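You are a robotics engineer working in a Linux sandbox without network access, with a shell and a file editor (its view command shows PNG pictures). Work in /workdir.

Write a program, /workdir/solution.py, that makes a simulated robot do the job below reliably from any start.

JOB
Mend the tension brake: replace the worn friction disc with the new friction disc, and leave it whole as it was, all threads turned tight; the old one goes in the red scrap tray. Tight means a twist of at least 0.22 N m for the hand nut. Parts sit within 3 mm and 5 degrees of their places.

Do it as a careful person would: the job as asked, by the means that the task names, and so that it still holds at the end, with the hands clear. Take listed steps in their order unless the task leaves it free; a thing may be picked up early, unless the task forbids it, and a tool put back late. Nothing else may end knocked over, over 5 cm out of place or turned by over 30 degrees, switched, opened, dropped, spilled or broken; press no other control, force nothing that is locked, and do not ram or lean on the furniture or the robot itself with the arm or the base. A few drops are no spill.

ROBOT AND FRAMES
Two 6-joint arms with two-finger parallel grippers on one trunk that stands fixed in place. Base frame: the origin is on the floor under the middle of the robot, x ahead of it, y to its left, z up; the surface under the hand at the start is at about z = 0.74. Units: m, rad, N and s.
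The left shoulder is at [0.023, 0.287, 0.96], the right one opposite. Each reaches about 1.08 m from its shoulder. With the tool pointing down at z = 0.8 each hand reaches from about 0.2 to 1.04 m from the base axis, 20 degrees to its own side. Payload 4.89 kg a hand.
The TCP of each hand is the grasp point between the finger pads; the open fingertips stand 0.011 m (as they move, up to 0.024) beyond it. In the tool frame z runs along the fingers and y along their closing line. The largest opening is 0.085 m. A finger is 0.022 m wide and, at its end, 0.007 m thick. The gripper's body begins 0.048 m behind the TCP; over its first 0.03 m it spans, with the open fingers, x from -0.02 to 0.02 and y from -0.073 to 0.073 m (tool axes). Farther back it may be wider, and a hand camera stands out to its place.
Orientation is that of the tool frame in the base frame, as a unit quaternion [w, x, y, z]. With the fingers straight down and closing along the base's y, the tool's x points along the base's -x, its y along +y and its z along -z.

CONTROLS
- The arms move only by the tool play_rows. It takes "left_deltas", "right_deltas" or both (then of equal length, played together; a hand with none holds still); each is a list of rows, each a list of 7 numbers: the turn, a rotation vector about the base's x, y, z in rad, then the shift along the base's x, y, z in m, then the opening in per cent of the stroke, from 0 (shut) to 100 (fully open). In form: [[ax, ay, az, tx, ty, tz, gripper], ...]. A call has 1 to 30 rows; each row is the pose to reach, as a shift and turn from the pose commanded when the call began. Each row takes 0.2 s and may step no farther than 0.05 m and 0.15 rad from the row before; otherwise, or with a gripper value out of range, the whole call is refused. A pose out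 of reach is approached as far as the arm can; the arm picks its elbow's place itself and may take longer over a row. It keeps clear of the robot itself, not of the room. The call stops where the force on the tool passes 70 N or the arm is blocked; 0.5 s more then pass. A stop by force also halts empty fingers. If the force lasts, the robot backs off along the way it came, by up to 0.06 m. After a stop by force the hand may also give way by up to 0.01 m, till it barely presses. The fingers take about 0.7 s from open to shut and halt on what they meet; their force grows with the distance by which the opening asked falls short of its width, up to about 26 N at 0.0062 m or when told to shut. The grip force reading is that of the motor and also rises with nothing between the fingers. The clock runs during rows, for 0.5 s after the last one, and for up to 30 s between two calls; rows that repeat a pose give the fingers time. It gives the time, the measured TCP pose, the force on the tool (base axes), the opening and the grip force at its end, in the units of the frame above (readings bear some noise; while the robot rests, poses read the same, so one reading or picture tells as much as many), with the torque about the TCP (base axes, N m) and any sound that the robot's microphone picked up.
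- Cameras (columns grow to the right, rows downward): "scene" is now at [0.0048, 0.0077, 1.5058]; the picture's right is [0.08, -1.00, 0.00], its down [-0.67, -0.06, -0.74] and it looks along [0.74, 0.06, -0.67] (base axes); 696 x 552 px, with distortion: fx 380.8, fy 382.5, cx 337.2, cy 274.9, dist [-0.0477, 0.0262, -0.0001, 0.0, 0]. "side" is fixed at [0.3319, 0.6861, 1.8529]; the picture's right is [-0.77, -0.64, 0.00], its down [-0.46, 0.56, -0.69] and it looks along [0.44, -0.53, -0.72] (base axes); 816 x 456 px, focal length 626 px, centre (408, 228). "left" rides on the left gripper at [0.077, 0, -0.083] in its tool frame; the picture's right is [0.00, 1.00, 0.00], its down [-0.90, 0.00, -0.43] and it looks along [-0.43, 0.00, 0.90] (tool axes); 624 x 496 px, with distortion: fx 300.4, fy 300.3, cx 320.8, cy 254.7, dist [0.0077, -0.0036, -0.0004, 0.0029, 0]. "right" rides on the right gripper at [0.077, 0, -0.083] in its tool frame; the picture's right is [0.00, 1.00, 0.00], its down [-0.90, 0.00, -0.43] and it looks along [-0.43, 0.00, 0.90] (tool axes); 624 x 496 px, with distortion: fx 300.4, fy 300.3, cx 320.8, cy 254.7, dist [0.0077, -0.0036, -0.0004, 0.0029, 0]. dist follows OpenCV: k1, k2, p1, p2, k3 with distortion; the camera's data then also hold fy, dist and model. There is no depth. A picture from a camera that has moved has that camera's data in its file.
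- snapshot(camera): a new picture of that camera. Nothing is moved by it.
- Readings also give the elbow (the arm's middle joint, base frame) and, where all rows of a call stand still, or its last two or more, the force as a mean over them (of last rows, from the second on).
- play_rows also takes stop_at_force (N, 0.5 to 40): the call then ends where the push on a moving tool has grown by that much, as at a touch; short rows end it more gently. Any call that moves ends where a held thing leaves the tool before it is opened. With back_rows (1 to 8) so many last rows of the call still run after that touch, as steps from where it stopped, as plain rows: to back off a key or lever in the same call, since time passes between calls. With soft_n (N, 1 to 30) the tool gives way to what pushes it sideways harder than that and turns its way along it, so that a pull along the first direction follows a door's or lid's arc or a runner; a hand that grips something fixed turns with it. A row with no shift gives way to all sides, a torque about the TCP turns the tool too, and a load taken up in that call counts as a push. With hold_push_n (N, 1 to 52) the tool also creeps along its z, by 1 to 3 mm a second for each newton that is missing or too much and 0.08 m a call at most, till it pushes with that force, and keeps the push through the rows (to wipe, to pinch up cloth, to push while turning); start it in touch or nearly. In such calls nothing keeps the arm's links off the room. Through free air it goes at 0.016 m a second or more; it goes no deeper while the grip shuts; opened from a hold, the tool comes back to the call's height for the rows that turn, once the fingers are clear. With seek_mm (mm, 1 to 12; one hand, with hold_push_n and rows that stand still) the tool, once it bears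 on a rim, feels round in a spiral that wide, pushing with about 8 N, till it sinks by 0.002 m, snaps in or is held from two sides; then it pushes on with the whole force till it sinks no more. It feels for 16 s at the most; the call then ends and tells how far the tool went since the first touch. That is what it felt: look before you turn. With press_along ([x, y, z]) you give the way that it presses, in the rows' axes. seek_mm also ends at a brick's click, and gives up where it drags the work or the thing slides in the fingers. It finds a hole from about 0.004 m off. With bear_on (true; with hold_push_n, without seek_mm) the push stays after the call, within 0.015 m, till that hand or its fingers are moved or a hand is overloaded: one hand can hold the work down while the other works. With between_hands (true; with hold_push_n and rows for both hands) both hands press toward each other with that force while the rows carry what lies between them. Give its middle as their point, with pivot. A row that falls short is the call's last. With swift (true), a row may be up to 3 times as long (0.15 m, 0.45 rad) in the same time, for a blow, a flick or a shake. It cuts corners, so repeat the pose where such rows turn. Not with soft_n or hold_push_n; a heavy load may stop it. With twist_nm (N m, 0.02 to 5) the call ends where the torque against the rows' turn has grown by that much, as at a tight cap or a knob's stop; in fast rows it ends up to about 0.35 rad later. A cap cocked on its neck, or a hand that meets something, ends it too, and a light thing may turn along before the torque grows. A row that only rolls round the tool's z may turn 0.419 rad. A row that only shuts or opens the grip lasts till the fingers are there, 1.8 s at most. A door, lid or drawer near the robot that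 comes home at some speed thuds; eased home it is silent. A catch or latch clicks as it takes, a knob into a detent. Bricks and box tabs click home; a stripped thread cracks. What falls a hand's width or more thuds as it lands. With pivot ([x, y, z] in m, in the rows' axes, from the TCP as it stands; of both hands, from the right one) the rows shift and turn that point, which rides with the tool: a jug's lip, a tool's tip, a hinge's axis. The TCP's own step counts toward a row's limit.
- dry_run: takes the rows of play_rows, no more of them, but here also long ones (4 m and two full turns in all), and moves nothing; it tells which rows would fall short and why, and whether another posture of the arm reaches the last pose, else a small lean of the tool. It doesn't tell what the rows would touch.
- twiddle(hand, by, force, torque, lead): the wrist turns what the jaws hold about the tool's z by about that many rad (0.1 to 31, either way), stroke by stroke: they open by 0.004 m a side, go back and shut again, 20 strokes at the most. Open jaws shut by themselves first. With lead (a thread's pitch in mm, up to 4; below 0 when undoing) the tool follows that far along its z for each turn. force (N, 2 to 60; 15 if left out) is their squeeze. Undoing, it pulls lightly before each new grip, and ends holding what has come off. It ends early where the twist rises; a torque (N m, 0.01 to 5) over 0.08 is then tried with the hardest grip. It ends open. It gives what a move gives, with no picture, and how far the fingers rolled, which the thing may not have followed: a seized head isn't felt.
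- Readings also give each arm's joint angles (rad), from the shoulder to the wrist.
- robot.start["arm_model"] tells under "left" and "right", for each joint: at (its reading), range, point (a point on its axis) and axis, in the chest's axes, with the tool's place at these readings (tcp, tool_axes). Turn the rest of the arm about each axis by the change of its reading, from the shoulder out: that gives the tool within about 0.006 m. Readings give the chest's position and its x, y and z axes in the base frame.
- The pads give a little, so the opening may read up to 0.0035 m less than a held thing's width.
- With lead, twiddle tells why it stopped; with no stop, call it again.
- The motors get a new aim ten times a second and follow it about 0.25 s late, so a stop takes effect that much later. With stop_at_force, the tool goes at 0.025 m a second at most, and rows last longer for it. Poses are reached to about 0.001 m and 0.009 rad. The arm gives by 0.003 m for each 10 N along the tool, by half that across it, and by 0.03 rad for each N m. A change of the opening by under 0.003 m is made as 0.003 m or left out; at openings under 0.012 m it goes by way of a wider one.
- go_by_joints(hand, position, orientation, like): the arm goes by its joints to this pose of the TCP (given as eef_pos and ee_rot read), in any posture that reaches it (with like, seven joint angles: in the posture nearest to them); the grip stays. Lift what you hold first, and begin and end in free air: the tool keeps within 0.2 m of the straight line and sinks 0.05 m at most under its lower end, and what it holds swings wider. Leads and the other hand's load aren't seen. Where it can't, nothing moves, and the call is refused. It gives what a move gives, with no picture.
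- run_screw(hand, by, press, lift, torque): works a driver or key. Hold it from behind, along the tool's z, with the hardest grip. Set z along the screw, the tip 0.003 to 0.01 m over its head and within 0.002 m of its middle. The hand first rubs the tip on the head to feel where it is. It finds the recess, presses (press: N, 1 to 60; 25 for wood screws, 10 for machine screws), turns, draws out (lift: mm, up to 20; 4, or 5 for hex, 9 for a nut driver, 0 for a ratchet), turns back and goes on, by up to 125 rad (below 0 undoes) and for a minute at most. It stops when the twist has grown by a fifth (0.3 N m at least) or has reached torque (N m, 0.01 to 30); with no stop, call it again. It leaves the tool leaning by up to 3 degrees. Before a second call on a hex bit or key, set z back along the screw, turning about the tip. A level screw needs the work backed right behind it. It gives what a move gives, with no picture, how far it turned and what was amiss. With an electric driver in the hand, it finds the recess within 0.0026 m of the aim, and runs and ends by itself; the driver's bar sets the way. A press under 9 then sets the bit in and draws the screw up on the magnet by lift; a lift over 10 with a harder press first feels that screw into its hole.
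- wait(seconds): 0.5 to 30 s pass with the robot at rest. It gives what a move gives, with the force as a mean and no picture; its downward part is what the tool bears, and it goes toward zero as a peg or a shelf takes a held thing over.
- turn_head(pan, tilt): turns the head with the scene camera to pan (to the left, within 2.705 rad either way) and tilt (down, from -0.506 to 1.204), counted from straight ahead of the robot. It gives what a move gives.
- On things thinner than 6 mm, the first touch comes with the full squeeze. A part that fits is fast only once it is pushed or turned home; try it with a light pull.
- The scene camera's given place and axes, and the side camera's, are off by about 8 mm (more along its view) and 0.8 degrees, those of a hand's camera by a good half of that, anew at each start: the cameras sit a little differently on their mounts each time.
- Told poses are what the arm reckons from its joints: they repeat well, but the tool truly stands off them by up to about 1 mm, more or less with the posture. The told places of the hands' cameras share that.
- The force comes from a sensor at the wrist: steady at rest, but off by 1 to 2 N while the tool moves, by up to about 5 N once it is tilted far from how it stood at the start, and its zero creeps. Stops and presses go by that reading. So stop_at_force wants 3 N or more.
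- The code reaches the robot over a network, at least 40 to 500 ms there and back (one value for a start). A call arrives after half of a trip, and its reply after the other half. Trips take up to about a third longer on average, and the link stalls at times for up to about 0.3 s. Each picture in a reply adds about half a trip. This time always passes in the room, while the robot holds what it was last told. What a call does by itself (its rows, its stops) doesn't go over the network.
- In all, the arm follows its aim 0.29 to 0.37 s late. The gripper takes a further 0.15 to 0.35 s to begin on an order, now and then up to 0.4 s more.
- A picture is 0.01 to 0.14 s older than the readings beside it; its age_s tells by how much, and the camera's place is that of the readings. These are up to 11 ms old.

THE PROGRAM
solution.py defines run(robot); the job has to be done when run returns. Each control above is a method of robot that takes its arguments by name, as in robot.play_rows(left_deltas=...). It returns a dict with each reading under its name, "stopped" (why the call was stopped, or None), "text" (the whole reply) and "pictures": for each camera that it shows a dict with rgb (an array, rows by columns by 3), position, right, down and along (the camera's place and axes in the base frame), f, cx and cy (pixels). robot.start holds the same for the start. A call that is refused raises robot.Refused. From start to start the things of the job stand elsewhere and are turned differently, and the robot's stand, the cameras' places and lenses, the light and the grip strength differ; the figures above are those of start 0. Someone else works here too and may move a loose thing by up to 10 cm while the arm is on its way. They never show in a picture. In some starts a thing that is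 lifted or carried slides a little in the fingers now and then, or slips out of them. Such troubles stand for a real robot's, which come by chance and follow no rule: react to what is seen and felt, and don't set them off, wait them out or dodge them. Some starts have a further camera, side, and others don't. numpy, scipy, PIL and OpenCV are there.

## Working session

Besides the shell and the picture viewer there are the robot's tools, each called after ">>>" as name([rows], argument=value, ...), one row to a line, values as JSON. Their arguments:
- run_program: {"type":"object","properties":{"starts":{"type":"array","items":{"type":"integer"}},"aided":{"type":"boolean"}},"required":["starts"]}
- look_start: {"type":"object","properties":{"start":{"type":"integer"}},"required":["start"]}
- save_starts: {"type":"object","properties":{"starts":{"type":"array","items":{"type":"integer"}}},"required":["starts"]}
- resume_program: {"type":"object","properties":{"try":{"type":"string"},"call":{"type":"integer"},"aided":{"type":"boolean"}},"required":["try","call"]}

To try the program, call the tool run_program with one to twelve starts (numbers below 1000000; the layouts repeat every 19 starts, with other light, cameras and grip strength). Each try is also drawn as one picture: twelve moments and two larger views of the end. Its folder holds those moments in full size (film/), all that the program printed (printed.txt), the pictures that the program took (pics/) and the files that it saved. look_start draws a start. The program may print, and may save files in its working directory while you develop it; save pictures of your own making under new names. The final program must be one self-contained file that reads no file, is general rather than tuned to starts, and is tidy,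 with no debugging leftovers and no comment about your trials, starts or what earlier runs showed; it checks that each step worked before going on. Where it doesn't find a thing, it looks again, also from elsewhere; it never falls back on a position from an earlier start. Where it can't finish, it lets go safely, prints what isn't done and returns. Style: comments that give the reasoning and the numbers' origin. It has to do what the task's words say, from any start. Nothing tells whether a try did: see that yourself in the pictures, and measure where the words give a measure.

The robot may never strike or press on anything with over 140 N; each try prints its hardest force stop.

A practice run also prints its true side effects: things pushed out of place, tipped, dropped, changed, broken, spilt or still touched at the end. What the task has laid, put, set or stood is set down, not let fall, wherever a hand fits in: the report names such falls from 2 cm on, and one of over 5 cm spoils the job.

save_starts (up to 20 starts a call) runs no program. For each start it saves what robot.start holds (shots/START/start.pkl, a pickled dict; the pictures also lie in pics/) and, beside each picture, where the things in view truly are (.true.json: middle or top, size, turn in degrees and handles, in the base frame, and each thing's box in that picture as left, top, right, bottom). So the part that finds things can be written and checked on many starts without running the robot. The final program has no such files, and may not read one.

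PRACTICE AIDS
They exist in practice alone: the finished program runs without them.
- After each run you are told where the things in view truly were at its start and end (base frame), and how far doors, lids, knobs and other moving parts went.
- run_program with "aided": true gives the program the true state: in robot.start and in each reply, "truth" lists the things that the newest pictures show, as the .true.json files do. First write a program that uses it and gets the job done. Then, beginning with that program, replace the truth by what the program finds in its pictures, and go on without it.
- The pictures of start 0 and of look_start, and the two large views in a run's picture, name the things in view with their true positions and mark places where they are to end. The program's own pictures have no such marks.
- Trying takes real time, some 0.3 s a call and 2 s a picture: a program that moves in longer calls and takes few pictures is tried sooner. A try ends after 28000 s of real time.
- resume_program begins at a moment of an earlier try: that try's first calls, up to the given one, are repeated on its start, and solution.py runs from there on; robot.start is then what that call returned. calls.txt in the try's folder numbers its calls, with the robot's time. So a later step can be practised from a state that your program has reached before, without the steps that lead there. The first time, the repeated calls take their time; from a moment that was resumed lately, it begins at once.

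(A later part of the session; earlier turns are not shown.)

>>> run_program(starts=[0,1,2,3,4,5,6,7,9,10,11,12], aided=true)

```text
start 0: the program ran to its end; ended at 676 s after 239 calls; force stops 0; side effects: none; picture: runs/009_start0/film.png
truly, at the start (base frame, m): new friction disc middle [0.903, 0.238, 0.766], turned 31.0 degrees; brake drum middle [0.78, -0.05, 0.804], turned -90.0 degrees; pressure plate middle [0.78, -0.074, 0.827], turned -90.0 degrees; brake spring middle [0.78, -0.05, 0.851], turned -90.0 degrees; thrust collar middle [0.78, -0.05, 0.872], turned -90.0 degrees; hand nut middle [0.78, -0.05, 0.889], turned -90.0 degrees; red scrap tray top [0.87, -0.35, 0.745], turned -90.0 degrees
truly, at the end (base frame, m): new friction disc middle [0.78, -0.05, 0.784], turned 31.0 degrees; brake drum middle [0.78, -0.05, 0.804], turned -90.0 degrees; pressure plate middle [0.78, -0.074, 0.827], turned -90.0 degrees; brake spring middle [0.781, -0.05, 0.851], turned -86.0 degrees; thrust collar middle [0.78, -0.05, 0.872], turned -90.0 degrees; hand nut middle [0.78, -0.05, 0.889], turned -163.0 degrees; worn friction disc middle [0.871, -0.351, 0.749], turned -91.0 degrees; red scrap tray top [0.87, -0.35, 0.745], turned -90.0 degrees
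   0.1 -0.3] f[-0.1  1.2  0.5] gap 0.0593   
l 507.0 p[0.5415 0.1499 0.8076] err[ 0.5 -0.1  0.1] f[ 0.3  0.  -0.4] gap 0.0593   
l 508.6 p[0.541  0.1501 0.7681] err[0.  0.1 0.6] f[-0.7  0.6  0.2] gap 0.0593   
l 511.1 p[0.541  0.15   0.7672] err[ 0.   0.  -0.3] f[-0.4  0.7 -0.1] gap 0.0413   
l 513.5 p[0.5404 0.1501 0.9327] err[-0.6  0.1  0.2] f[ 0.3  0.6 -1.5] gap 0.0413 hand nut in tool [ 0.5 -0.1 16.7] tilt 0 yaw -89.0 at [0.54, 0.15, 0.916]  
l 516.2 p[ 0.7797 -0.0499  0.9322] err[-0.3  0.1 -0.3] f[ 0.3  0.7 -0.3] gap 0.0413 hand nut in tool [-0.2 -0.1 16.2] tilt 0 yaw -89.0 at [0.78, -0.05, 0.916]  
   offset [0.    0.001 0.   ]
l 517.8 p[ 0.7799 -0.0505  0.9195] err[-0.1  0.5 -0. ] f[-0.1  0.8 -1.4] gap 0.0413 hand nut in tool [-0.   0.5 16.5] tilt 0 yaw -89.0 at [0.78, -0.05, 0.903]  
    ['time_s: 519.8', 'left_eef_pos: [0.78, -0.0506, 0.9141]', 'left_ee_rot: [0.003, 0.0, 1.0, -0.001]', 'left_contact_force: [0.4, 1.0, 5.3]', 'left_mean force: [0.25, 1.2, 2.45]', 'left_wrist_torque: [-0.04, 0.14, 0.01]', 'left_finger_gap: 0.0413', 'left_grasp_force: 25.8', "left joints allow a turn about the tool's z of: [3.491, -2.618]"]
    ['time_s: 522.5', 'left_eef_pos: [0.779, -0.0508, 0.9134]', 'left_ee_rot: [0.0, 0.975, 0.221, -0.003]', 'left_contact_force: [-4.2, 2.9, 3.9]', 'left_wrist_torque: [-0.15, 0.02, 0.05]', 'left_finger_gap: 0.0413', 'left_grasp_force: 25.6', "left joints allow a turn about the tool's z of: [0.698, -5.236]"]
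    ['time_s: 589.9', 'left_eef_pos: [0.7795, -0.0492, 0.9098]', 'left_ee_rot: [0.005, 0.999, 0.044, 0.0]', 'left_contact_force: [0.4, 0.6, -0.3]', 'left_mean force: [0.43, -0.09, -0.33]', 'left_wrist_torque: [-0.09, 0.04, -0.02]', 'left_finger_gap: 0.0612', 'left_grasp_force: 0.0', 'fingers rolled: 16.057', 'strokes: 6']
    ['time_s: 667.2', 'left_eef_pos: [0.7796, -0.0503, 0.9078]', 'left_ee_rot: [-0.002, 0.216, 0.976, -0.003]', 'left_contact_force: [0.2, 0.0, -0.2]', 'left_mean force: [0.2, 0.2, -0.3]', 'left_wrist_torque: [-0.01, 0.0, -0.01]', 'left_finger_gap: 0.0619', 'left_grasp_force: 0.1', 'fingers rolled: 13.823', 'strokes: 7', 'stopped: the twist at the wrist rose to the torque asked for']
l 668.6 p[ 0.7796 -0.0505  0.9677] err[ 0.  -0.2 -0.1] f[-0.6  0.9 -0.9] gap 0.0653   
l 670.3 p[ 0.7795 -0.0506  0.9677] err[-0.1 -0.3 -0.1] f[ 0.2  0.7 -0.7] gap 0.0653   
    MOVED hand nut [ 0.78  -0.049  0.916] [ 0.78  -0.05   0.889] 0 -163.0
l 675.3 p[0.4993 0.4998 1.0499] err[-0.7 -0.2 -0.1] f[ 0.6 -0.1 -0.6] gap 0.0653

start 1: the program ran to its end; ended at 711 s after 240 calls; force stops 0; side effects: none; picture: runs/009_start1/film.png
truly, at the start (base frame, m): new friction disc middle [0.942, 0.38, 0.766], turned -39.0 degrees; brake drum middle [0.83, 0.1, 0.804], turned -90.0 degrees; pressure plate middle [0.83, 0.076, 0.827], turned -90.0 degrees; brake spring middle [0.83, 0.1, 0.851], turned -90.0 degrees; thrust collar middle [0.83, 0.1, 0.872], turned -90.0 degrees; hand nut middle [0.83, 0.1, 0.889], turned -90.0 degrees; red scrap tray top [0.92, -0.2, 0.745], turned -90.0 degrees
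truly, at the end (base frame, m): new friction disc middle [0.83, 0.1, 0.784], turned -39.0 degrees; brake drum middle [0.83, 0.1, 0.804], turned -88.0 degrees; pressure plate middle [0.83, 0.076, 0.827], turned -90.0 degrees; brake spring middle [0.83, 0.1, 0.851], turned -90.0 degrees; thrust collar middle [0.83, 0.1, 0.872], turned -90.0 degrees; hand nut middle [0.83, 0.1, 0.889], turned 171.0 degrees; worn friction disc middle [0.922, -0.198, 0.749], turned -90.0 degrees; red scrap tray top [0.92, -0.2, 0.745], turned -90.0 degrees
p[0.5901 0.3012 0.8379] err[0.1 0.2 0.4] f[ 0.3 -0.2  0. ] gap 0.0592   
l 542.4 p[0.5902 0.3009 0.8071] err[ 0.2 -0.1 -0.4] f[ 0.3 -0.3  0.1] gap 0.0592   
l 543.8 p[0.5898 0.301  0.7669] err[-0.2  0.  -0.6] f[-0.3 -0.2 -0.4] gap 0.0592   
l 546.9 p[0.5899 0.3011 0.7675] err[-0.1  0.1 -0. ] f[-0.1  0.  -0.3] gap 0.0413   
l 549.1 p[0.5898 0.301  0.9327] err[-0.2  0.   0.2] f[ 0.  -0.1 -1.2] gap 0.0413 hand nut in tool [-0.2 -0.  16.7] tilt 0 yaw -122.0 at [0.59, 0.301, 0.916]  
l 551.8 p[0.8297 0.1    0.9326] err[-0.3  0.   0.1] f[ 0.4  0.2 -0.9] gap 0.0413 hand nut in tool [-0.3 -0.  16.6] tilt 0 yaw -122.0 at [0.83, 0.1, 0.916]  
   offset [0. 0. 0.]
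l 553.4 p[0.8302 0.1001 0.9193] err[ 0.2  0.1 -0.2] f[ 0.2  0.1 -1.1] gap 0.0413 hand nut in tool [ 0.2 -0.1 16.3] tilt 0 yaw -122.0 at [0.83, 0.1, 0.903]  
    ['time_s: 555.2', 'left_eef_pos: [0.8299, 0.0997, 0.9146]', 'left_ee_rot: [0.0, -0.002, 1.0, -0.001]', 'left_contact_force: [-1.0, 0.7, 5.3]', 'left_mean force: [-0.56, 0.12, 2.43]', 'left_wrist_torque: [-0.05, 0.06, 0.03]', 'left_finger_gap: 0.0413', 'left_grasp_force: 26.6', "left joints allow a turn about the tool's z of: [3.142, -2.793]"]
    ['time_s: 557.9', 'left_eef_pos: [0.8306, 0.1, 0.9138]', 'left_ee_rot: [-0.002, 0.975, 0.222, 0.0]', 'left_contact_force: [0.1, -1.0, 4.9]', 'left_wrist_torque: [0.28, 0.09, 0.09]', 'left_finger_gap: 0.0413', 'left_grasp_force: 26.9', "left joints allow a turn about the tool's z of: [0.524, -5.411]"]
    ['time_s: 625.3', 'left_eef_pos: [0.8302, 0.0996, 0.9098]', 'left_ee_rot: [0.001, 0.991, 0.133, 0.004]', 'left_contact_force: [0.3, 0.2, -0.6]', 'left_mean force: [0.37, 0.22, -0.46]', 'left_wrist_torque: [-0.02, 0.04, 0.04]', 'left_finger_gap: 0.0612', 'left_grasp_force: 0.1', 'fingers rolled: 15.882', 'strokes: 6']
    ['time_s: 702.5', 'left_eef_pos: [0.8301, 0.0998, 0.9064]', 'left_ee_rot: [0.003, 0.27, 0.963, -0.007]', 'left_contact_force: [-0.3, 0.0, -0.8]', 'left_mean force: [0.1, -0.2, -0.81]', 'left_wrist_torque: [0.01, -0.07, 0.05]', 'left_finger_gap: 0.0612', 'left_grasp_force: 0.1', 'fingers rolled: 13.928', 'strokes: 7', 'stopped: the twist at the wrist rose to the torque asked for']
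l 703.8 p[0.8302 0.0998 0.9663] err[ 0.1  0.  -0.1] f[-0.5  0.  -1. ] gap 0.0643   
l 705.7 p[0.8302 0.0999 0.9664] err[0.1 0.1 0. ] f[ 0.2  0.2 -0.7] gap 0.0643   
    MOVED hand nut [0.83  0.1   0.916] [0.83  0.1   0.889] 0 171.0
l 710.1 p[0.4995 0.5003 1.05  ] err[-0.5  0.3  0. ] f[ 0.7 -0.5 -0.6] gap 0.0643

start 2: the program ran to its end; ended at 639 s after 232 calls; force stops 0; side effects: none; picture: runs/009_start2/film.png
truly, at the start (base frame, m): new friction disc middle [0.848, 0.423, 0.766], turned 28.0 degrees; brake drum middle [0.88, 0.15, 0.804], turned -90.0 degrees; pressure plate middle [0.88, 0.126, 0.827], turned -90.0 degrees; brake spring middle [0.88, 0.15, 0.851], turned -90.0 degrees; thrust collar middle [0.88, 0.15, 0.872], turned -90.0 degrees; hand nut middle [0.88, 0.15, 0.889], turned -90.0 degrees; red scrap tray top [0.97, -0.15, 0.745], turned -90.0 degrees; disc peg middle [0.848, 0.423, 0.758], turned -62.0 degrees
truly, at the end (base frame, m): new friction disc middle [0.88, 0.15, 0.784], turned 28.0 degrees; brake drum middle [0.88, 0.15, 0.804], turned -89.0 degrees; pressure plate middle [0.881, 0.126, 0.827], turned -89.0 degrees; brake spring middle [0.881, 0.15, 0.851], turned -90.0 degrees; thrust collar middle [0.88, 0.15, 0.872], turned -90.0 degrees; hand nut middle [0.88, 0.15, 0.889], turned 20.0 degrees; worn friction disc middle [0.972, -0.149, 0.749], turned -90.0 degrees; red scrap tray top [0.97, -0.15, 0.745], turned -90.0 degrees
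.3496 0.8371] err[ 0.1 -0.4 -0.4] f[ 0.4 -0.3  0.6] gap 0.0591   
l 474.5 p[0.6405 0.3495 0.8076] err[ 0.5 -0.5  0.1] f[ 0.9  0.1 -0.2] gap 0.0591   
l 475.8 p[0.6403 0.3498 0.7669] err[ 0.3 -0.2 -0.6] f[0.1 0.1 0.4] gap 0.0591   
l 477.7 p[0.6403 0.3499 0.7671] err[ 0.3 -0.1 -0.4] f[0.2 0.1 0.5] gap 0.0413   
l 479.6 p[0.6397 0.3499 0.9327] err[-0.3 -0.1  0.2] f[ 0.6 -0.2 -0.2] gap 0.0413 hand nut in tool [-0.3  0.1 16.7] tilt 0 yaw 91.0 at [0.64, 0.35, 0.916]  
l 482.2 p[0.8804 0.1493 0.932 ] err[ 0.4 -0.7 -0.5] f[ 0.7 -0.3 -0.1] gap 0.0413 hand nut in tool [ 0.4 -0.3 16. ] tilt 0 yaw 91.0 at [0.88, 0.149, 0.916]  
   offset [ 0.    -0.001  0.   ]
l 483.3 p[0.8802 0.1508 0.9192] err[ 0.2 -0.2 -0.3] f[ 0.7 -0.2 -0.4] gap 0.0413 hand nut in tool [ 0.2  0.2 16.2] tilt 0 yaw 91.0 at [0.88, 0.151, 0.903]  
    ['time_s: 485.0', 'left_eef_pos: [0.8801, 0.1501, 0.9146]', 'left_ee_rot: [0.001, 0.001, 1.0, -0.002]', 'left_contact_force: [0.7, -2.9, 3.3]', 'left_mean force: [0.61, -1.51, 1.83]', 'left_wrist_torque: [0.01, 0.09, 0.03]', 'left_finger_gap: 0.0413', 'left_grasp_force: 32.0', "left joints allow a turn about the tool's z of: [3.142, -2.793]"]
    ['time_s: 487.6', 'left_eef_pos: [0.8798, 0.1499, 0.9139]', 'left_ee_rot: [-0.001, 0.975, 0.221, -0.002]', 'left_contact_force: [0.5, -2.6, 3.2]', 'left_wrist_torque: [0.07, 0.06, 0.05]', 'left_finger_gap: 0.0413', 'left_grasp_force: 31.8', "left joints allow a turn about the tool's z of: [0.524, -5.585]"]
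    ['time_s: 554.8', 'left_eef_pos: [0.8801, 0.1499, 0.9111]', 'left_ee_rot: [0.0, 0.991, 0.135, 0.004]', 'left_contact_force: [0.4, 0.2, 0.3]', 'left_mean force: [0.51, -0.05, 0.25]', 'left_wrist_torque: [0.0, 0.04, 0.0]', 'left_finger_gap: 0.0613', 'left_grasp_force: 0.0', 'fingers rolled: 15.882', 'strokes: 6']
    ['time_s: 631.6', 'left_eef_pos: [0.8798, 0.1498, 0.9091]', 'left_ee_rot: [0.007, 0.289, 0.957, 0.002]', 'left_contact_force: [0.2, -0.2, -0.2]', 'left_mean force: [0.16, -0.09, -0.1]', 'left_wrist_torque: [0.04, -0.01, -0.01]', 'left_finger_gap: 0.0613', 'left_grasp_force: 0.1', 'fingers rolled: 14.259', 'strokes: 7', 'stopped: the twist at the wrist rose to the torque asked for']
l 632.8 p[0.8798 0.1496 0.9693] err[ 0.  -0.2  0.2] f[ 0.9 -0.1 -0.2] gap 0.0645   
l 634.5 p[0.8797 0.1494 0.969 ] err[-0.1 -0.4 -0.1] f[ 0.7 -0.4  0.1] gap 0.0645   
    MOVED hand nut [0.88  0.149 0.915] [0.88  0.15  0.889] 0 20.0
l 638.4 p[0.4993 0.4999 1.0494] err[-0.7 -0.1 -0.6] f[ 0.4 -0.2  0.2] gap 0.0645

start 3: the program ran to its end; ended at 640 s after 239 calls; force stops 0; side effects: none; picture: runs/009_start3/film.png
truly, at the start (base frame, m): new friction disc middle [0.755, 0.201, 0.766], turned -16.0 degrees; brake drum middle [0.78, 0.05, 0.804], turned -90.0 degrees; pressure plate middle [0.78, 0.026, 0.827], turned -90.0 degrees; brake spring middle [0.78, 0.05, 0.851], turned -90.0 degrees; thrust collar middle [0.78, 0.05, 0.872], turned -90.0 degrees; hand nut middle [0.78, 0.05, 0.889], turned -90.0 degrees; red scrap tray top [0.87, -0.25, 0.745], turned -90.0 degrees; disc peg middle [0.755, 0.201, 0.758], turned -106.0 degrees
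truly, at the end (base frame, m): new friction disc middle [0.78, 0.05, 0.784], turned -16.0 degrees; brake drum middle [0.78, 0.05, 0.804], turned -91.0 degrees; pressure plate middle [0.78, 0.026, 0.827], turned -90.0 degrees; brake spring middle [0.781, 0.049, 0.851], turned -90.0 degrees; thrust collar middle [0.78, 0.05, 0.872], turned -90.0 degrees; hand nut middle [0.78, 0.05, 0.889], turned -157.0 degrees; worn friction disc middle [0.871, -0.253, 0.749], turned -90.0 degrees; red scrap tray top [0.87, -0.25, 0.745], turned -90.0 degrees
395 0.2501 0.8379] err[-0.5  0.1  0.4] f[ 1.4  0.8 -0.2] gap 0.0592   
l 471.4 p[0.5398 0.2504 0.808 ] err[-0.2  0.4  0.5] f[1.1 0.6 0.4] gap 0.0592   
l 472.8 p[0.5399 0.2501 0.7683] err[-0.1  0.1  0.8] f[0.6 0.2 0.1] gap 0.0592   
l 474.9 p[0.5398 0.2501 0.7683] err[-0.2  0.1  0.8] f[0.1 0.  3. ] gap 0.0412   
l 476.9 p[0.5397 0.2503 0.9324] err[-0.3  0.3 -0.1] f[ 1.6  0.6 -0.4] gap 0.0412 hand nut in tool [ 0.8 -0.3 17.4] tilt 0 yaw -89.0 at [0.539, 0.25, 0.915]  
l 479.4 p[0.7793 0.0499 0.9329] err[-0.7 -0.1  0.4] f[ 0.7  1.  -0.6] gap 0.0412 hand nut in tool [ 0.3  0.1 16.9] tilt 0 yaw -89.0 at [0.779, 0.05, 0.916]  
   offset [-0.001  0.     0.   ]
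l 480.5 p[0.7809 0.0496 0.9197] err[-0.1 -0.4  0.2] f[ 1.4  0.  -1.1] gap 0.0412 hand nut in tool [-0.   0.4 16.7] tilt 0 yaw -89.0 at [0.781, 0.05, 0.903]  
    ['time_s: 482.3', 'left_eef_pos: [0.7805, 0.05, 0.9152]', 'left_ee_rot: [0.002, 0.0, 1.0, 0.0]', 'left_contact_force: [-0.7, 1.4, 5.2]', 'left_mean force: [-0.25, 1.27, 2.78]', 'left_wrist_torque: [-0.08, 0.14, -0.01]', 'left_finger_gap: 0.0412', 'left_grasp_force: 30.2', "left joints allow a turn about the tool's z of: [3.316, -2.618]"]
    ['time_s: 485.3', 'left_eef_pos: [0.7795, 0.0496, 0.9143]', 'left_ee_rot: [-0.001, 0.975, 0.221, -0.002]', 'left_contact_force: [-4.0, 2.2, 4.3]', 'left_wrist_torque: [-0.01, 0.15, 0.02]', 'left_finger_gap: 0.0412', 'left_grasp_force: 30.4', "left joints allow a turn about the tool's z of: [0.524, -5.411]"]
    ['time_s: 553.8', 'left_eef_pos: [0.7803, 0.0499, 0.9105]', 'left_ee_rot: [-0.005, 0.99, 0.139, 0.001]', 'left_contact_force: [0.6, 0.3, -0.2]', 'left_mean force: [0.61, 0.28, -0.47]', 'left_wrist_torque: [-0.05, 0.1, -0.01]', 'left_finger_gap: 0.0612', 'left_grasp_force: 0.1', 'fingers rolled: 15.882', 'strokes: 6']
    ['time_s: 633.0', 'left_eef_pos: [0.7799, 0.0498, 0.9082]', 'left_ee_rot: [-0.004, 0.332, 0.943, 0.002]', 'left_contact_force: [0.6, 0.2, -0.2]', 'left_mean force: [0.42, 0.22, -0.22]', 'left_wrist_torque: [-0.03, 0.1, -0.02]', 'left_finger_gap: 0.0609', 'left_grasp_force: 0.2', 'fingers rolled: 14.312', 'strokes: 7', 'stopped: the twist at the wrist rose to the torque asked for']
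l 634.2 p[0.78   0.0499 0.9683] err[0.1 0.1 0.1] f[ 0.2  0.8 -0.5] gap 0.0641   
l 636.2 p[0.78   0.0499 0.9684] err[0.1 0.1 0.2] f[0.1 0.3 0.4] gap 0.0641   
    MOVED hand nut [0.779 0.05  0.915] [0.78  0.05  0.889] 0 -157.0
l 640.3 p[0.4997 0.5005 1.0498] err[-0.3  0.5 -0.2] f[ 0.3  0.3 -0.4] gap 0.0641

start 4: the program ran to its end; ended at 283 s after 77 calls; force stops 0; side effects: none; picture: runs/009_start4/film.png
truly, at the start (base frame, m): new friction disc middle [0.731, 0.309, 0.766], turned -40.0 degrees; brake drum middle [0.78, 0.05, 0.804], turned -90.0 degrees; pressure plate middle [0.78, 0.026, 0.827], turned -90.0 degrees; brake spring middle [0.78, 0.05, 0.851], turned -90.0 degrees; thrust collar middle [0.78, 0.05, 0.872], turned -90.0 degrees; hand nut middle [0.78, 0.05, 0.889], turned -90.0 degrees; red scrap tray top [0.87, -0.25, 0.745], turned -90.0 degrees
truly, at the end (base frame, m): new friction disc middle [0.731, 0.309, 0.766], turned -40.0 degrees; brake drum middle [0.78, 0.05, 0.804], turned -90.0 degrees; pressure plate middle [0.78, 0.026, 0.827], turned -91.0 degrees; brake spring middle [0.54, 0.05, 0.756], turned -90.0 degrees; thrust collar middle [0.54, 0.15, 0.745], turned -90.0 degrees; hand nut middle [0.539, 0.25, 0.751], turned -87.0 degrees; red scrap tray top [0.87, -0.25, 0.745], turned -90.0 degrees; leaflet middle [1.078, 0.102, 0.873], turned -87.0 degrees; disc peg middle [0.731, 0.309, 0.758], turned -130.0 degrees; scrap tray middle [0.87, -0.25, 0.757], turned -90.0 degrees
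rr[ 0.  -0.6  0. ] f[-0.3  0.2  0.3] gap 0.0339 thrust collar in tool [-0.   0.6 19.4] tilt 0 yaw -90.0 at [0.54, 0.15, 0.746]  STOP
l 248.0 p[0.54   0.1494 0.7654] err[ 0.  -0.6  0. ] f[-0.1  0.3  0.2] gap 0.0501   
l 249.5 p[0.5398 0.1496 0.8663] err[-0.2 -0.4  0.9] f[-0.8  0.6 -0.8] gap 0.0501   
l 251.0 p[0.5393 0.1499 0.9501] err[-0.7 -0.1  0.1] f[-0.3 -0.4 -1.1] gap 0.0501   
l 253.4 p[0.7796 0.0496 0.9406] err[-0.4 -0.4  0.6] f[-0.8 -0.1 -0.3] gap 0.04   
l 255.3 p[0.7797 0.05   0.8678] err[-0.3  0.   0.6] f[-1.   0.7 -0.3] gap 0.04   
l 257.3 p[0.7797 0.0501 0.8678] err[-0.3  0.1  0.6] f[-1.   0.5  0.3] gap 0.0221   
l 259.4 p[0.7795 0.0501 0.9321] err[-0.5  0.1 -0.1] f[-0.2 -0.2 -0.6] gap 0.0221 brake spring in tool [-0.5  0.9 17.1] tilt 0 yaw -90.0 at [0.78, 0.051, 0.915]  
l 261.7 p[0.5397 0.0503 0.9319] err[-0.3  0.3 -0.3] f[ 0.  -0.3 -0.4] gap 0.0221 brake spring in tool [-0.3  0.7 16.9] tilt 0 yaw -90.0 at [0.54, 0.051, 0.915]  
l 263.5 p[0.5394 0.0497 0.7803] err[-0.6 -0.3  0.1] f[-0.2 -0.1  0.4] gap 0.0221 brake spring in tool [-0.6  0.3 16.3] tilt 0 yaw -90.0 at [0.54, 0.05, 0.764]  
l 265.7 p[0.5399 0.0494 0.7728] err[-0.1 -0.6  0. ] f[-0.5  0.4  1. ] gap 0.0221 brake spring in tool [-0.1  0.6 16.8] tilt 0 yaw -90.0 at [0.54, 0.05, 0.756]  STOP
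l 267.3 p[0.5399 0.0494 0.7727] err[-0.1 -0.6 -0.1] f[-0.3  0.2  0.2] gap 0.0381   
l 268.8 p[0.5397 0.0498 0.8726] err[-0.3 -0.2 -0.2] f[-1.4 -0.2 -1. ] gap 0.0381   
l 270.3 p[0.5397 0.0497 0.9496] err[-0.3 -0.3 -0.4] f[-0.9  0.   0.2] gap 0.0381   
l 272.5 p[0.7797 0.0496 0.9397] err[-0.3 -0.4 -0.3] f[-0.9 -0.1  0.5] gap 0.0479   
l 274.6 p[0.7796 0.0499 0.8518] err[-0.4 -0.1 -0.4] f[-1.  -0.3  0. ] gap 0.0479   
l 276.6 p[0.7796 0.0499 0.8519] err[-0.4 -0.1 -0.3] f[-0.6 -0.1  0.4] gap 0.03   
l 278.7 p[0.7794 0.0496 0.9072] err[0. 0. 0.] f[-0.2  0.  -5.8] gap 0.012 pressure plate in tool [ -0.7 -23.6  80.2] tilt 0 yaw -91.0 at [0.78, 0.026, 0.827] ['stopped in row 7 (left hand): the held thing left the tool; the commanded pose is now the measured one'] STOP
ABORT stopped in row 7 (left hand): the held thing left the tool; the commanded pose is now the measured one
l 283.0 p[0.7598 0.0497 0.999 ] err[0. 0. 0.] f[-0.6  0.  -1. ] gap 0.0  ['stopped in row 3 (left hand): the held thing left the tool; the commanded pose is now the measured one'] STOP
   NOW {'name': 'pressure plate', 'centre': [0.78, 0.026, 0.827], 'size': [0.098, 0.05, 0.016], 'yaw': -91.0, 'tilt': 0, 'foot_top_z': [0.819, 0.835]}

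start 5: the program ran to its end; ended at 733 s after 233 calls; force stops 0; side effects: none; picture: runs/009_start5/film.png
truly, at the start (base frame, m): new friction disc middle [0.78, 0.164, 0.766], turned 36.0 degrees; brake drum middle [0.78, 0.0, 0.804], turned -90.0 degrees; pressure plate middle [0.78, -0.024, 0.827], turned -90.0 degrees; brake spring middle [0.78, 0.0, 0.851], turned -90.0 degrees; thrust collar middle [0.78, 0.0, 0.872], turned -90.0 degrees; hand nut middle [0.78, 0.0, 0.889], turned -90.0 degrees; red scrap tray top [0.87, -0.3, 0.745], turned -90.0 degrees
truly, at the end (base frame, m): new friction disc middle [0.78, 0.0, 0.784], turned 36.0 degrees; brake drum middle [0.78, 0.0, 0.804], turned -90.0 degrees; pressure plate middle [0.78, -0.024, 0.827], turned -90.0 degrees; brake spring middle [0.781, 0.0, 0.851], turned -90.0 degrees; thrust collar middle [0.78, 0.0, 0.872], turned -90.0 degrees; hand nut middle [0.78, 0.0, 0.889], turned 148.0 degrees; worn friction disc middle [0.87, -0.3, 0.749], turned -89.0 degrees; red scrap tray top [0.87, -0.3, 0.745], turned -90.0 degrees
38 ] err[-0.4 -0.3  0.5] f[0.4 0.1 0.8] gap 0.0591   
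l 567.7 p[0.5395 0.2    0.8079] err[-0.5  0.   0.4] f[ 0.4 -0.1  0.4] gap 0.0591   
l 569.1 p[0.5402 0.1999 0.7678] err[ 0.2 -0.1  0.3] f[ 0.4 -0.7  0.4] gap 0.0591   
l 571.7 p[0.5402 0.2    0.768 ] err[0.2 0.  0.5] f[0.1 0.2 3.1] gap 0.0412   
l 574.0 p[0.5394 0.2001 0.9326] err[-0.6  0.1  0.1] f[ 0.7 -0.9 -0.8] gap 0.0412 hand nut in tool [ 0.4 -0.2 16.6] tilt 0 yaw -133.0 at [0.539, 0.2, 0.916]  
l 576.7 p[ 0.7794 -0.0007  0.9327] err[-0.6 -0.7  0.2] f[-0.4 -0.5 -0.7] gap 0.0412 hand nut in tool [ 0.4 -0.4 16.7] tilt 0 yaw -133.0 at [0.779, -0.001, 0.916]  
   offset [-0.001  0.     0.   ]
l 578.2 p[ 0.7807 -0.0002  0.9197] err[-0.3 -0.2  0.2] f[ 0.3 -0.1  0.1] gap 0.0412 hand nut in tool [ 0.7  0.1 16.7] tilt 0 yaw -133.0 at [0.78, 0.0, 0.903]  
    ['time_s: 580.1', 'left_eef_pos: [0.7804, -0.0, 0.9151]', 'left_ee_rot: [0.001, -0.003, 1.0, 0.002]', 'left_contact_force: [-0.5, 0.5, 5.7]', 'left_mean force: [-0.11, 0.33, 2.6]', 'left_wrist_torque: [0.04, 0.11, -0.04]', 'left_finger_gap: 0.0412', 'left_grasp_force: 31.6', "left joints allow a turn about the tool's z of: [3.316, -2.618]"]
    ['time_s: 582.8', 'left_eef_pos: [0.7796, 0.0, 0.9145]', 'left_ee_rot: [0.003, 0.975, 0.223, -0.001]', 'left_contact_force: [-4.7, 1.7, 2.9]', 'left_wrist_torque: [0.08, 0.03, 0.03]', 'left_finger_gap: 0.0412', 'left_grasp_force: 30.9', "left joints allow a turn about the tool's z of: [0.698, -5.236]"]
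    ['time_s: 650.4', 'left_eef_pos: [0.7802, -0.0, 0.9111]', 'left_ee_rot: [-0.005, 0.999, 0.052, -0.005]', 'left_contact_force: [0.2, -0.4, -0.1]', 'left_mean force: [0.14, -0.52, -0.32]', 'left_wrist_torque: [0.07, 0.03, 0.0]', 'left_finger_gap: 0.0608', 'left_grasp_force: 0.0', 'fingers rolled: 16.057', 'strokes: 6']
    ['time_s: 724.3', 'left_eef_pos: [0.7794, 0.0002, 0.9084]', 'left_ee_rot: [-0.007, 0.191, 0.981, 0.005]', 'left_contact_force: [0.9, -0.5, -0.2]', 'left_mean force: [0.53, -0.18, 0.05]', 'left_wrist_torque: [0.07, 0.12, -0.01]', 'left_finger_gap: 0.0608', 'left_grasp_force: 0.2', 'fingers rolled: 13.84', 'strokes: 7', 'stopped: the twist at the wrist rose to the torque asked for']
l 726.2 p[0.7794 0.0002 0.9683] err[ 0.   0.  -0.1] f[ 0.1  0.6 -0.1] gap 0.0641   
l 727.7 p[0.7793 0.0003 0.968 ] err[-0.1  0.1 -0.4] f[ 0.4 -0.3 -0.4] gap 0.0641   
    MOVED hand nut [0.779 0.    0.916] [0.78  0.    0.889] 0 148.0
l 732.4 p[0.4996 0.4997 1.0504] err[-0.4 -0.3  0.4] f[ 0.8 -0.2 -0.1] gap 0.0641

start 6: the program ran to its end; ended at 642 s after 232 calls; force stops 0; side effects: none; picture: runs/009_start6/film.png
truly, at the start (base frame, m): new friction disc middle [0.88, 0.221, 0.766], turned -18.0 degrees; brake drum middle [0.78, -0.05, 0.804], turned -90.0 degrees; pressure plate middle [0.78, -0.074, 0.827], turned -90.0 degrees; brake spring middle [0.78, -0.05, 0.851], turned -90.0 degrees; thrust collar middle [0.78, -0.05, 0.872], turned -90.0 degrees; hand nut middle [0.78, -0.05, 0.889], turned -90.0 degrees; red scrap tray top [0.87, -0.35, 0.745], turned -90.0 degrees
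truly, at the end (base frame, m): new friction disc middle [0.78, -0.05, 0.784], turned -17.0 degrees; brake drum middle [0.78, -0.05, 0.804], turned -90.0 degrees; pressure plate middle [0.78, -0.074, 0.827], turned -90.0 degrees; brake spring middle [0.781, -0.051, 0.851], turned -90.0 degrees; thrust collar middle [0.78, -0.05, 0.872], turned -90.0 degrees; hand nut middle [0.78, -0.05, 0.889], turned -163.0 degrees; worn friction disc middle [0.872, -0.348, 0.749], turned -90.0 degrees; red scrap tray top [0.87, -0.35, 0.745], turned -90.0 degrees
err[-0.8 -0.7 -0.1] f[-0.5 -0.6  0.1] gap 0.0587   
l 474.0 p[0.5408 0.1491 0.8074] err[-0.2 -0.9 -0.1] f[-0.4 -0.6 -0.5] gap 0.0587   
l 475.4 p[0.5408 0.1492 0.7674] err[-0.2 -0.8 -0.1] f[ 0.  -1.1 -0.8] gap 0.0587   
l 477.5 p[0.5407 0.1492 0.7676] err[-0.3 -0.8  0.1] f[-0.4 -1.  -0.7] gap 0.041   
l 479.4 p[0.54   0.1494 0.9326] err[-1.  -0.6  0.1] f[-0.1  0.  -1.3] gap 0.041 hand nut in tool [ 0.  -0.4 16.6] tilt 0 yaw -89.0 at [0.54, 0.149, 0.916]  
l 482.0 p[ 0.7796 -0.0505  0.9324] err[-0.4 -0.5 -0.1] f[ 0.  -0.9 -1.4] gap 0.041 hand nut in tool [-0.4  0.5 17.4] tilt 0 yaw -89.0 at [0.78, -0.05, 0.915]  
   offset [0. 0. 0.]
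l 483.1 p[ 0.7799 -0.0504  0.9194] err[-0.1 -0.4 -0.1] f[-0.1 -0.5 -1.2] gap 0.041 hand nut in tool [-0.1  0.4 17.4] tilt 0 yaw -89.0 at [0.78, -0.05, 0.902]  
    ['time_s: 484.9', 'left_eef_pos: [0.7802, -0.0501, 0.9149]', 'left_ee_rot: [0.0, 0.001, 1.0, 0.001]', 'left_contact_force: [-0.9, 2.3, 3.5]', 'left_mean force: [-0.56, 1.23, 2.13]', 'left_wrist_torque: [0.19, 0.0, -0.05]', 'left_finger_gap: 0.041', 'left_grasp_force: 41.6', "left joints allow a turn about the tool's z of: [3.491, -2.618]"]
    ['time_s: 487.9', 'left_eef_pos: [0.78, -0.0502, 0.9142]', 'left_ee_rot: [0.002, 0.976, 0.22, 0.001]', 'left_contact_force: [-0.9, 0.1, 4.4]', 'left_wrist_torque: [0.1, -0.05, 0.01]', 'left_finger_gap: 0.041', 'left_grasp_force: 41.3', "left joints allow a turn about the tool's z of: [0.698, -5.236]"]
    ['time_s: 557.8', 'left_eef_pos: [0.7794, -0.0501, 0.9107]', 'left_ee_rot: [0.0, 0.999, 0.051, -0.001]', 'left_contact_force: [-0.4, -0.9, -1.2]', 'left_mean force: [0.03, -0.57, -1.1]', 'left_wrist_torque: [0.15, -0.06, -0.05]', 'left_finger_gap: 0.0612', 'left_grasp_force: 0.0', 'fingers rolled: 16.057', 'strokes: 6']
    ['time_s: 633.8', 'left_eef_pos: [0.78, -0.0502, 0.9089]', 'left_ee_rot: [0.007, 0.217, 0.976, 0.001]', 'left_contact_force: [-0.2, -0.9, -1.4]', 'left_mean force: [-0.07, -0.73, -0.84]', 'left_wrist_torque: [0.15, -0.04, -0.02]', 'left_finger_gap: 0.0608', 'left_grasp_force: 0.0', 'fingers rolled: 13.823', 'strokes: 7', 'stopped: the twist at the wrist rose to the torque asked for']
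l 635.6 p[ 0.78   -0.0502  0.9692] err[0.  0.  0.3] f[-0.1  0.1 -1.6] gap 0.0637   
l 637.2 p[ 0.78   -0.0504  0.969 ] err[ 0.  -0.2  0.1] f[-0.3 -0.6 -0.9] gap 0.0637   
    MOVED hand nut [ 0.78  -0.05   0.915] [ 0.78  -0.05   0.889] 0 -163.0
l 641.8 p[0.4995 0.4994 1.05  ] err[-0.5 -0.6  0. ] f[ 0.6 -0.9 -0.5] gap 0.0637

start 7: the program ran to its end; ended at 291 s after 29 calls; force stops 0; side effects: none; picture: runs/009_start7/film.png
truly, at the start (base frame, m): new friction disc middle [0.902, 0.291, 0.766], turned -14.0 degrees; brake drum middle [0.83, 0.15, 0.804], turned -90.0 degrees; pressure plate middle [0.83, 0.126, 0.827], turned -90.0 degrees; brake spring middle [0.83, 0.15, 0.851], turned -90.0 degrees; thrust collar middle [0.83, 0.15, 0.872], turned -90.0 degrees; hand nut middle [0.83, 0.15, 0.889], turned -90.0 degrees; red scrap tray top [0.92, -0.15, 0.745], turned -90.0 degrees
truly, at the end (base frame, m): new friction disc middle [0.902, 0.291, 0.766], turned -14.0 degrees; brake drum middle [0.83, 0.15, 0.804], turned -90.0 degrees; pressure plate middle [0.83, 0.126, 0.827], turned -90.0 degrees; brake spring middle [0.83, 0.15, 0.851], turned -90.0 degrees; thrust collar middle [0.83, 0.15, 0.872], turned -90.0 degrees; hand nut middle [0.83, 0.15, 0.898], turned 91.0 degrees; red scrap tray top [0.92, -0.15, 0.745], turned -90.0 degrees; disc peg middle [0.902, 0.291, 0.758], turned -104.0 degrees; leaflet middle [1.133, 0.189, 0.873], turned -95.0 degrees; scrap tray middle [0.92, -0.15, 0.757], turned -90.0 degrees
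.   0. ] f[0.3 0.2 0.5] gap 0.0853   
l 7.3 p[0.7701 0.1496 1.0299] err[ 0.1 -0.4 -0.1] f[0.2 0.4 0.1] gap 0.0853   
l 9.9 p[0.83   0.15   0.9602] err[0.  0.  0.2] f[0.2 0.5 0.6] gap 0.0853   
l 14.0 p[0.8298 0.15   0.9603] err[-0.2  0.   0.3] f[ 0.1 -0.1  0.1] gap 0.0853   
l 20.3 p[0.8299 0.1499 0.96  ] err[-0.1 -0.1  0. ] f[0.2 0.4 0. ] gap 0.0853   
l 24.5 p[0.8299 0.1498 0.9603] err[-0.1 -0.2  0.3] f[0.2 0.2 0. ] gap 0.0853   
l 27.3 p[0.7449 0.1504 0.9399] err[-0.1  0.4 -0.1] f[ 0.2 -0.7 -0.5] gap 0.0853   
l 30.0 p[0.8296 0.1497 0.9605] err[-0.4 -0.3  0.5] f[-0.2  0.2 -0.4] gap 0.0853   
l 31.9 p[0.8299 0.1499 0.9406] err[-0.1 -0.1  0.6] f[ 0.2 -0.2  0.3] gap 0.0592   
l 34.2 p[0.8297 0.1499 0.9058] err[-0.3 -0.1  0.3] f[0.5 0.  0.1] gap 0.0592   
l 36.4 p[0.8296 0.15   0.9058] err[-0.4  0.   0.3] f[1.1 2.2 0.5] gap 0.0413   
    ['time_s: 110.3', 'left_eef_pos: [0.8294, 0.1504, 0.91]', 'left_ee_rot: [-0.005, 0.94, -0.341, -0.003]', 'left_contact_force: [0.2, -0.1, 0.0]', 'left_mean force: [0.06, -0.13, -0.14]', 'left_wrist_torque: [0.04, 0.02, 0.02]', 'left_finger_gap: 0.0612', 'left_grasp_force: 0.1', 'fingers rolled: -15.01', 'strokes: 6']
    ['time_s: 179.0', 'left_eef_pos: [0.8301, 0.1502, 0.914]', 'left_ee_rot: [0.004, 0.94, -0.341, -0.008]', 'left_contact_force: [-0.1, 0.2, 0.2]', 'left_mean force: [-0.15, 0.2, 0.21]', 'left_wrist_torque: [-0.01, -0.03, 0.01]', 'left_finger_gap: 0.0612', 'left_grasp_force: 0.0', 'fingers rolled: -12.566', 'strokes: 5']
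    ['time_s: 242.8', 'left_eef_pos: [0.83, 0.1498, 0.9167]', 'left_ee_rot: [-0.01, -0.272, 0.962, -0.003]', 'left_contact_force: [0.0, 0.1, 0.6]', 'left_mean force: [0.11, 0.31, 0.57]', 'left_wrist_torque: [0.01, 0.0, 0.01]', 'left_finger_gap: 0.0612', 'left_grasp_force: 0.0', 'fingers rolled: -7.278', 'strokes: 5']
    ['time_s: 284.0', 'left_eef_pos: [0.8304, 0.15, 0.9171]', 'left_ee_rot: [-0.003, 0.083, 0.997, -0.006]', 'left_contact_force: [0.6, 0.3, 0.5]', 'left_mean force: [0.58, 0.3, 0.41]', 'left_wrist_torque: [-0.02, 0.09, -0.01]', 'left_finger_gap: 0.0608', 'left_grasp_force: 0.2', 'fingers rolled: -1.955', 'strokes: 5', 'stopped: it turns too hard, or the strokes slip, at about 0.86 N m']
ABORT nut
    MOVED hand nut [0.83  0.15  0.889] [0.83  0.15  0.898] 0 91.0
l 290.6 p[0.8102 0.1501 1.0117] err[ 0.2  0.1 11.7] f[0.  0.1 0. ] gap 0.0   
   NOW {'name': 'hand nut', 'centre': [0.83, 0.15, 0.898], 'size': [0.041, 0.041, 0.022], 'yaw': 91.0, 'tilt': 0, 'foot_top_z': [0.887, 0.909]}

start 9: the program ran to its end; ended at 685 s after 233 calls; force stops 0; side effects: none; picture: runs/009_start9/film.png
truly, at the start (base frame, m): new friction disc middle [0.8, 0.258, 0.766], turned -34.0 degrees; brake drum middle [0.78, -0.05, 0.804], turned -90.0 degrees; pressure plate middle [0.78, -0.074, 0.827], turned -90.0 degrees; brake spring middle [0.78, -0.05, 0.851], turned -90.0 degrees; thrust collar middle [0.78, -0.05, 0.872], turned -90.0 degrees; hand nut middle [0.78, -0.05, 0.889], turned -90.0 degrees; red scrap tray top [0.87, -0.35, 0.745], turned -90.0 degrees
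truly, at the end (base frame, m): new friction disc middle [0.78, -0.05, 0.784], turned -34.0 degrees; brake drum middle [0.78, -0.05, 0.804], turned -90.0 degrees; pressure plate middle [0.78, -0.074, 0.827], turned -90.0 degrees; brake spring middle [0.78, -0.05, 0.851], turned -90.0 degrees; thrust collar middle [0.78, -0.05, 0.872], turned -96.0 degrees; hand nut middle [0.78, -0.05, 0.889], turned -57.0 degrees; worn friction disc middle [0.87, -0.351, 0.749], turned -90.0 degrees; red scrap tray top [0.87, -0.35, 0.745], turned -90.0 degrees
[-0.3 -0.2 -0.1] f[0.3 0.  0.5] gap 0.0588   
l 522.1 p[0.5409 0.1496 0.8072] err[-0.1 -0.4 -0.3] f[ 0.5 -0.4  0.9] gap 0.0588   
l 523.5 p[0.5409 0.1499 0.7673] err[-0.1 -0.1 -0.2] f[ 0.1 -0.2  0.7] gap 0.0588   
l 526.0 p[0.5408 0.1499 0.7675] err[-0.2 -0.1 -0. ] f[ 0.3 -0.5  0.8] gap 0.0411   
l 528.1 p[0.5408 0.1497 0.9328] err[-0.2 -0.3  0.3] f[ 0.   0.  -0.2] gap 0.0411 hand nut in tool [-0.3  0.3 16.8] tilt 0 yaw 21.0 at [0.541, 0.15, 0.916]  
l 530.6 p[ 0.78   -0.0506  0.933 ] err[ 0.  -0.6  0.5] f[-0.2 -0.1 -0.2] gap 0.0411 hand nut in tool [-0.1  0.6 16. ] tilt 0 yaw 21.0 at [0.78, -0.05, 0.917]  
   offset [0. 0. 0.]
l 531.7 p[ 0.7799 -0.0499  0.92  ] err[-0.1  0.1  0.5] f[-0.1 -0.2  0.3] gap 0.0411 hand nut in tool [-0.1 -0.1 16. ] tilt 0 yaw 21.0 at [0.78, -0.05, 0.904]  
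    ['time_s: 533.4', 'left_eef_pos: [0.7801, -0.0503, 0.9144]', 'left_ee_rot: [-0.001, -0.004, 1.0, 0.0]', 'left_contact_force: [-0.8, 0.0, 4.0]', 'left_mean force: [-0.14, -0.08, 2.02]', 'left_wrist_torque: [0.05, -0.04, 0.01]', 'left_finger_gap: 0.0411', 'left_grasp_force: 31.5', "left joints allow a turn about the tool's z of: [3.491, -2.618]"]
    ['time_s: 536.0', 'left_eef_pos: [0.7796, -0.0505, 0.9139]', 'left_ee_rot: [0.001, 0.975, 0.222, 0.0]', 'left_contact_force: [-0.5, -0.2, 4.5]', 'left_wrist_torque: [0.07, 0.03, 0.07]', 'left_finger_gap: 0.0411', 'left_grasp_force: 31.4', "left joints allow a turn about the tool's z of: [0.698, -5.236]"]
    ['time_s: 602.5', 'left_eef_pos: [0.7797, -0.0503, 0.9107]', 'left_ee_rot: [0.001, 0.999, 0.05, -0.005]', 'left_contact_force: [0.0, 0.1, 0.5]', 'left_mean force: [-0.02, -0.03, 0.51]', 'left_wrist_torque: [-0.03, 0.0, 0.01]', 'left_finger_gap: 0.0612', 'left_grasp_force: 0.0', 'fingers rolled: 16.057', 'strokes: 6']
    ['time_s: 676.7', 'left_eef_pos: [0.78, -0.0502, 0.9081]', 'left_ee_rot: [-0.004, 0.232, 0.973, -0.004]', 'left_contact_force: [-0.1, -0.8, 0.2]', 'left_mean force: [0.11, -0.52, 0.27]', 'left_wrist_torque: [0.13, -0.02, 0.01]', 'left_finger_gap: 0.0609', 'left_grasp_force: 0.2', 'fingers rolled: 13.875', 'strokes: 7', 'stopped: the twist at the wrist rose to the torque asked for']
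l 678.4 p[ 0.7797 -0.0502  0.9682] err[-0.3  0.   0.1] f[-0.2 -0.3  0.5] gap 0.0639   
l 679.9 p[ 0.7795 -0.0497  0.9683] err[-0.5  0.5  0.2] f[-0.1 -0.2  0.1] gap 0.0639   
    MOVED hand nut [ 0.78  -0.05   0.916] [ 0.78  -0.05   0.889] 0 -57.0
l 684.4 p[0.4994 0.5004 1.0497] err[-0.6  0.4 -0.3] f[ 0.2 -0.5  0.3] gap 0.0639

start 10: the program ran to its end; ended at 831 s after 241 calls; force stops 0; side effects: none; picture: runs/009_start10/film.png
truly, at the start (base frame, m): new friction disc middle [0.833, 0.24, 0.766], turned 21.0 degrees; brake drum middle [0.78, -0.05, 0.804], turned -90.0 degrees; pressure plate middle [0.78, -0.074, 0.827], turned -90.0 degrees; brake spring middle [0.78, -0.05, 0.851], turned -90.0 degrees; thrust collar middle [0.78, -0.05, 0.872], turned -90.0 degrees; hand nut middle [0.78, -0.05, 0.889], turned -90.0 degrees; red scrap tray top [0.87, -0.35, 0.745], turned -90.0 degrees
truly, at the end (base frame, m): new friction disc middle [0.78, -0.05, 0.784], turned 21.0 degrees; brake drum middle [0.78, -0.05, 0.804], turned -90.0 degrees; pressure plate middle [0.78, -0.074, 0.827], turned -90.0 degrees; brake spring middle [0.78, -0.051, 0.851], turned -90.0 degrees; thrust collar middle [0.78, -0.05, 0.872], turned -90.0 degrees; hand nut middle [0.78, -0.05, 0.889], turned 41.0 degrees; worn friction disc middle [0.87, -0.351, 0.749], turned -85.0 degrees; red scrap tray top [0.87, -0.35, 0.745], turned -90.0 degrees
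 err[-0.7 -0.4 -0.4] f[0.3 0.2 0.9] gap 0.0592   
l 661.5 p[0.463  0.1814 0.8067] err[ 0.  -0.6 -0.8] f[ 0.4 -0.3  0.7] gap 0.0592   
l 663.1 p[0.4629 0.1815 0.7668] err[-0.1 -0.5 -0.7] f[0.2 0.2 0.7] gap 0.0592   
l 665.6 p[0.4629 0.1815 0.7669] err[-0.1 -0.5 -0.6] f[0.4 0.1 0.6] gap 0.0411   
l 667.9 p[0.4621 0.1816 0.9316] err[-0.9 -0.4 -0.9] f[ 0.1  0.  -0.8] gap 0.0411 hand nut in tool [ 0.1 -0.7 15.6] tilt 1 yaw 109.0 at [0.462, 0.181, 0.916]  
l 671.2 p[ 0.7799 -0.0506  0.9321] err[-0.1 -0.6 -0.4] f[0.4 0.5 0.2] gap 0.0411 hand nut in tool [ 0.9 -0.5 16.1] tilt 1 yaw 109.0 at [0.779, -0.051, 0.916]  
   offset [-0.001 -0.001  0.   ]
l 672.7 p[ 0.7807 -0.0496  0.9189] err[-0.3 -0.6 -0.6] f[ 0.4  0.  -0.2] gap 0.0411 hand nut in tool [ 0.7 -0.4 15.9] tilt 1 yaw 109.0 at [0.78, -0.05, 0.903]  
    ['time_s: 674.7', 'left_eef_pos: [0.7804, -0.0498, 0.9137]', 'left_ee_rot: [0.0, 0.002, 1.0, 0.0]', 'left_contact_force: [-0.9, -0.5, 2.7]', 'left_mean force: [-0.51, -0.23, 1.59]', 'left_wrist_torque: [-0.04, 0.12, 0.03]', 'left_finger_gap: 0.0411', 'left_grasp_force: 24.7', "left joints allow a turn about the tool's z of: [3.491, -2.618]"]
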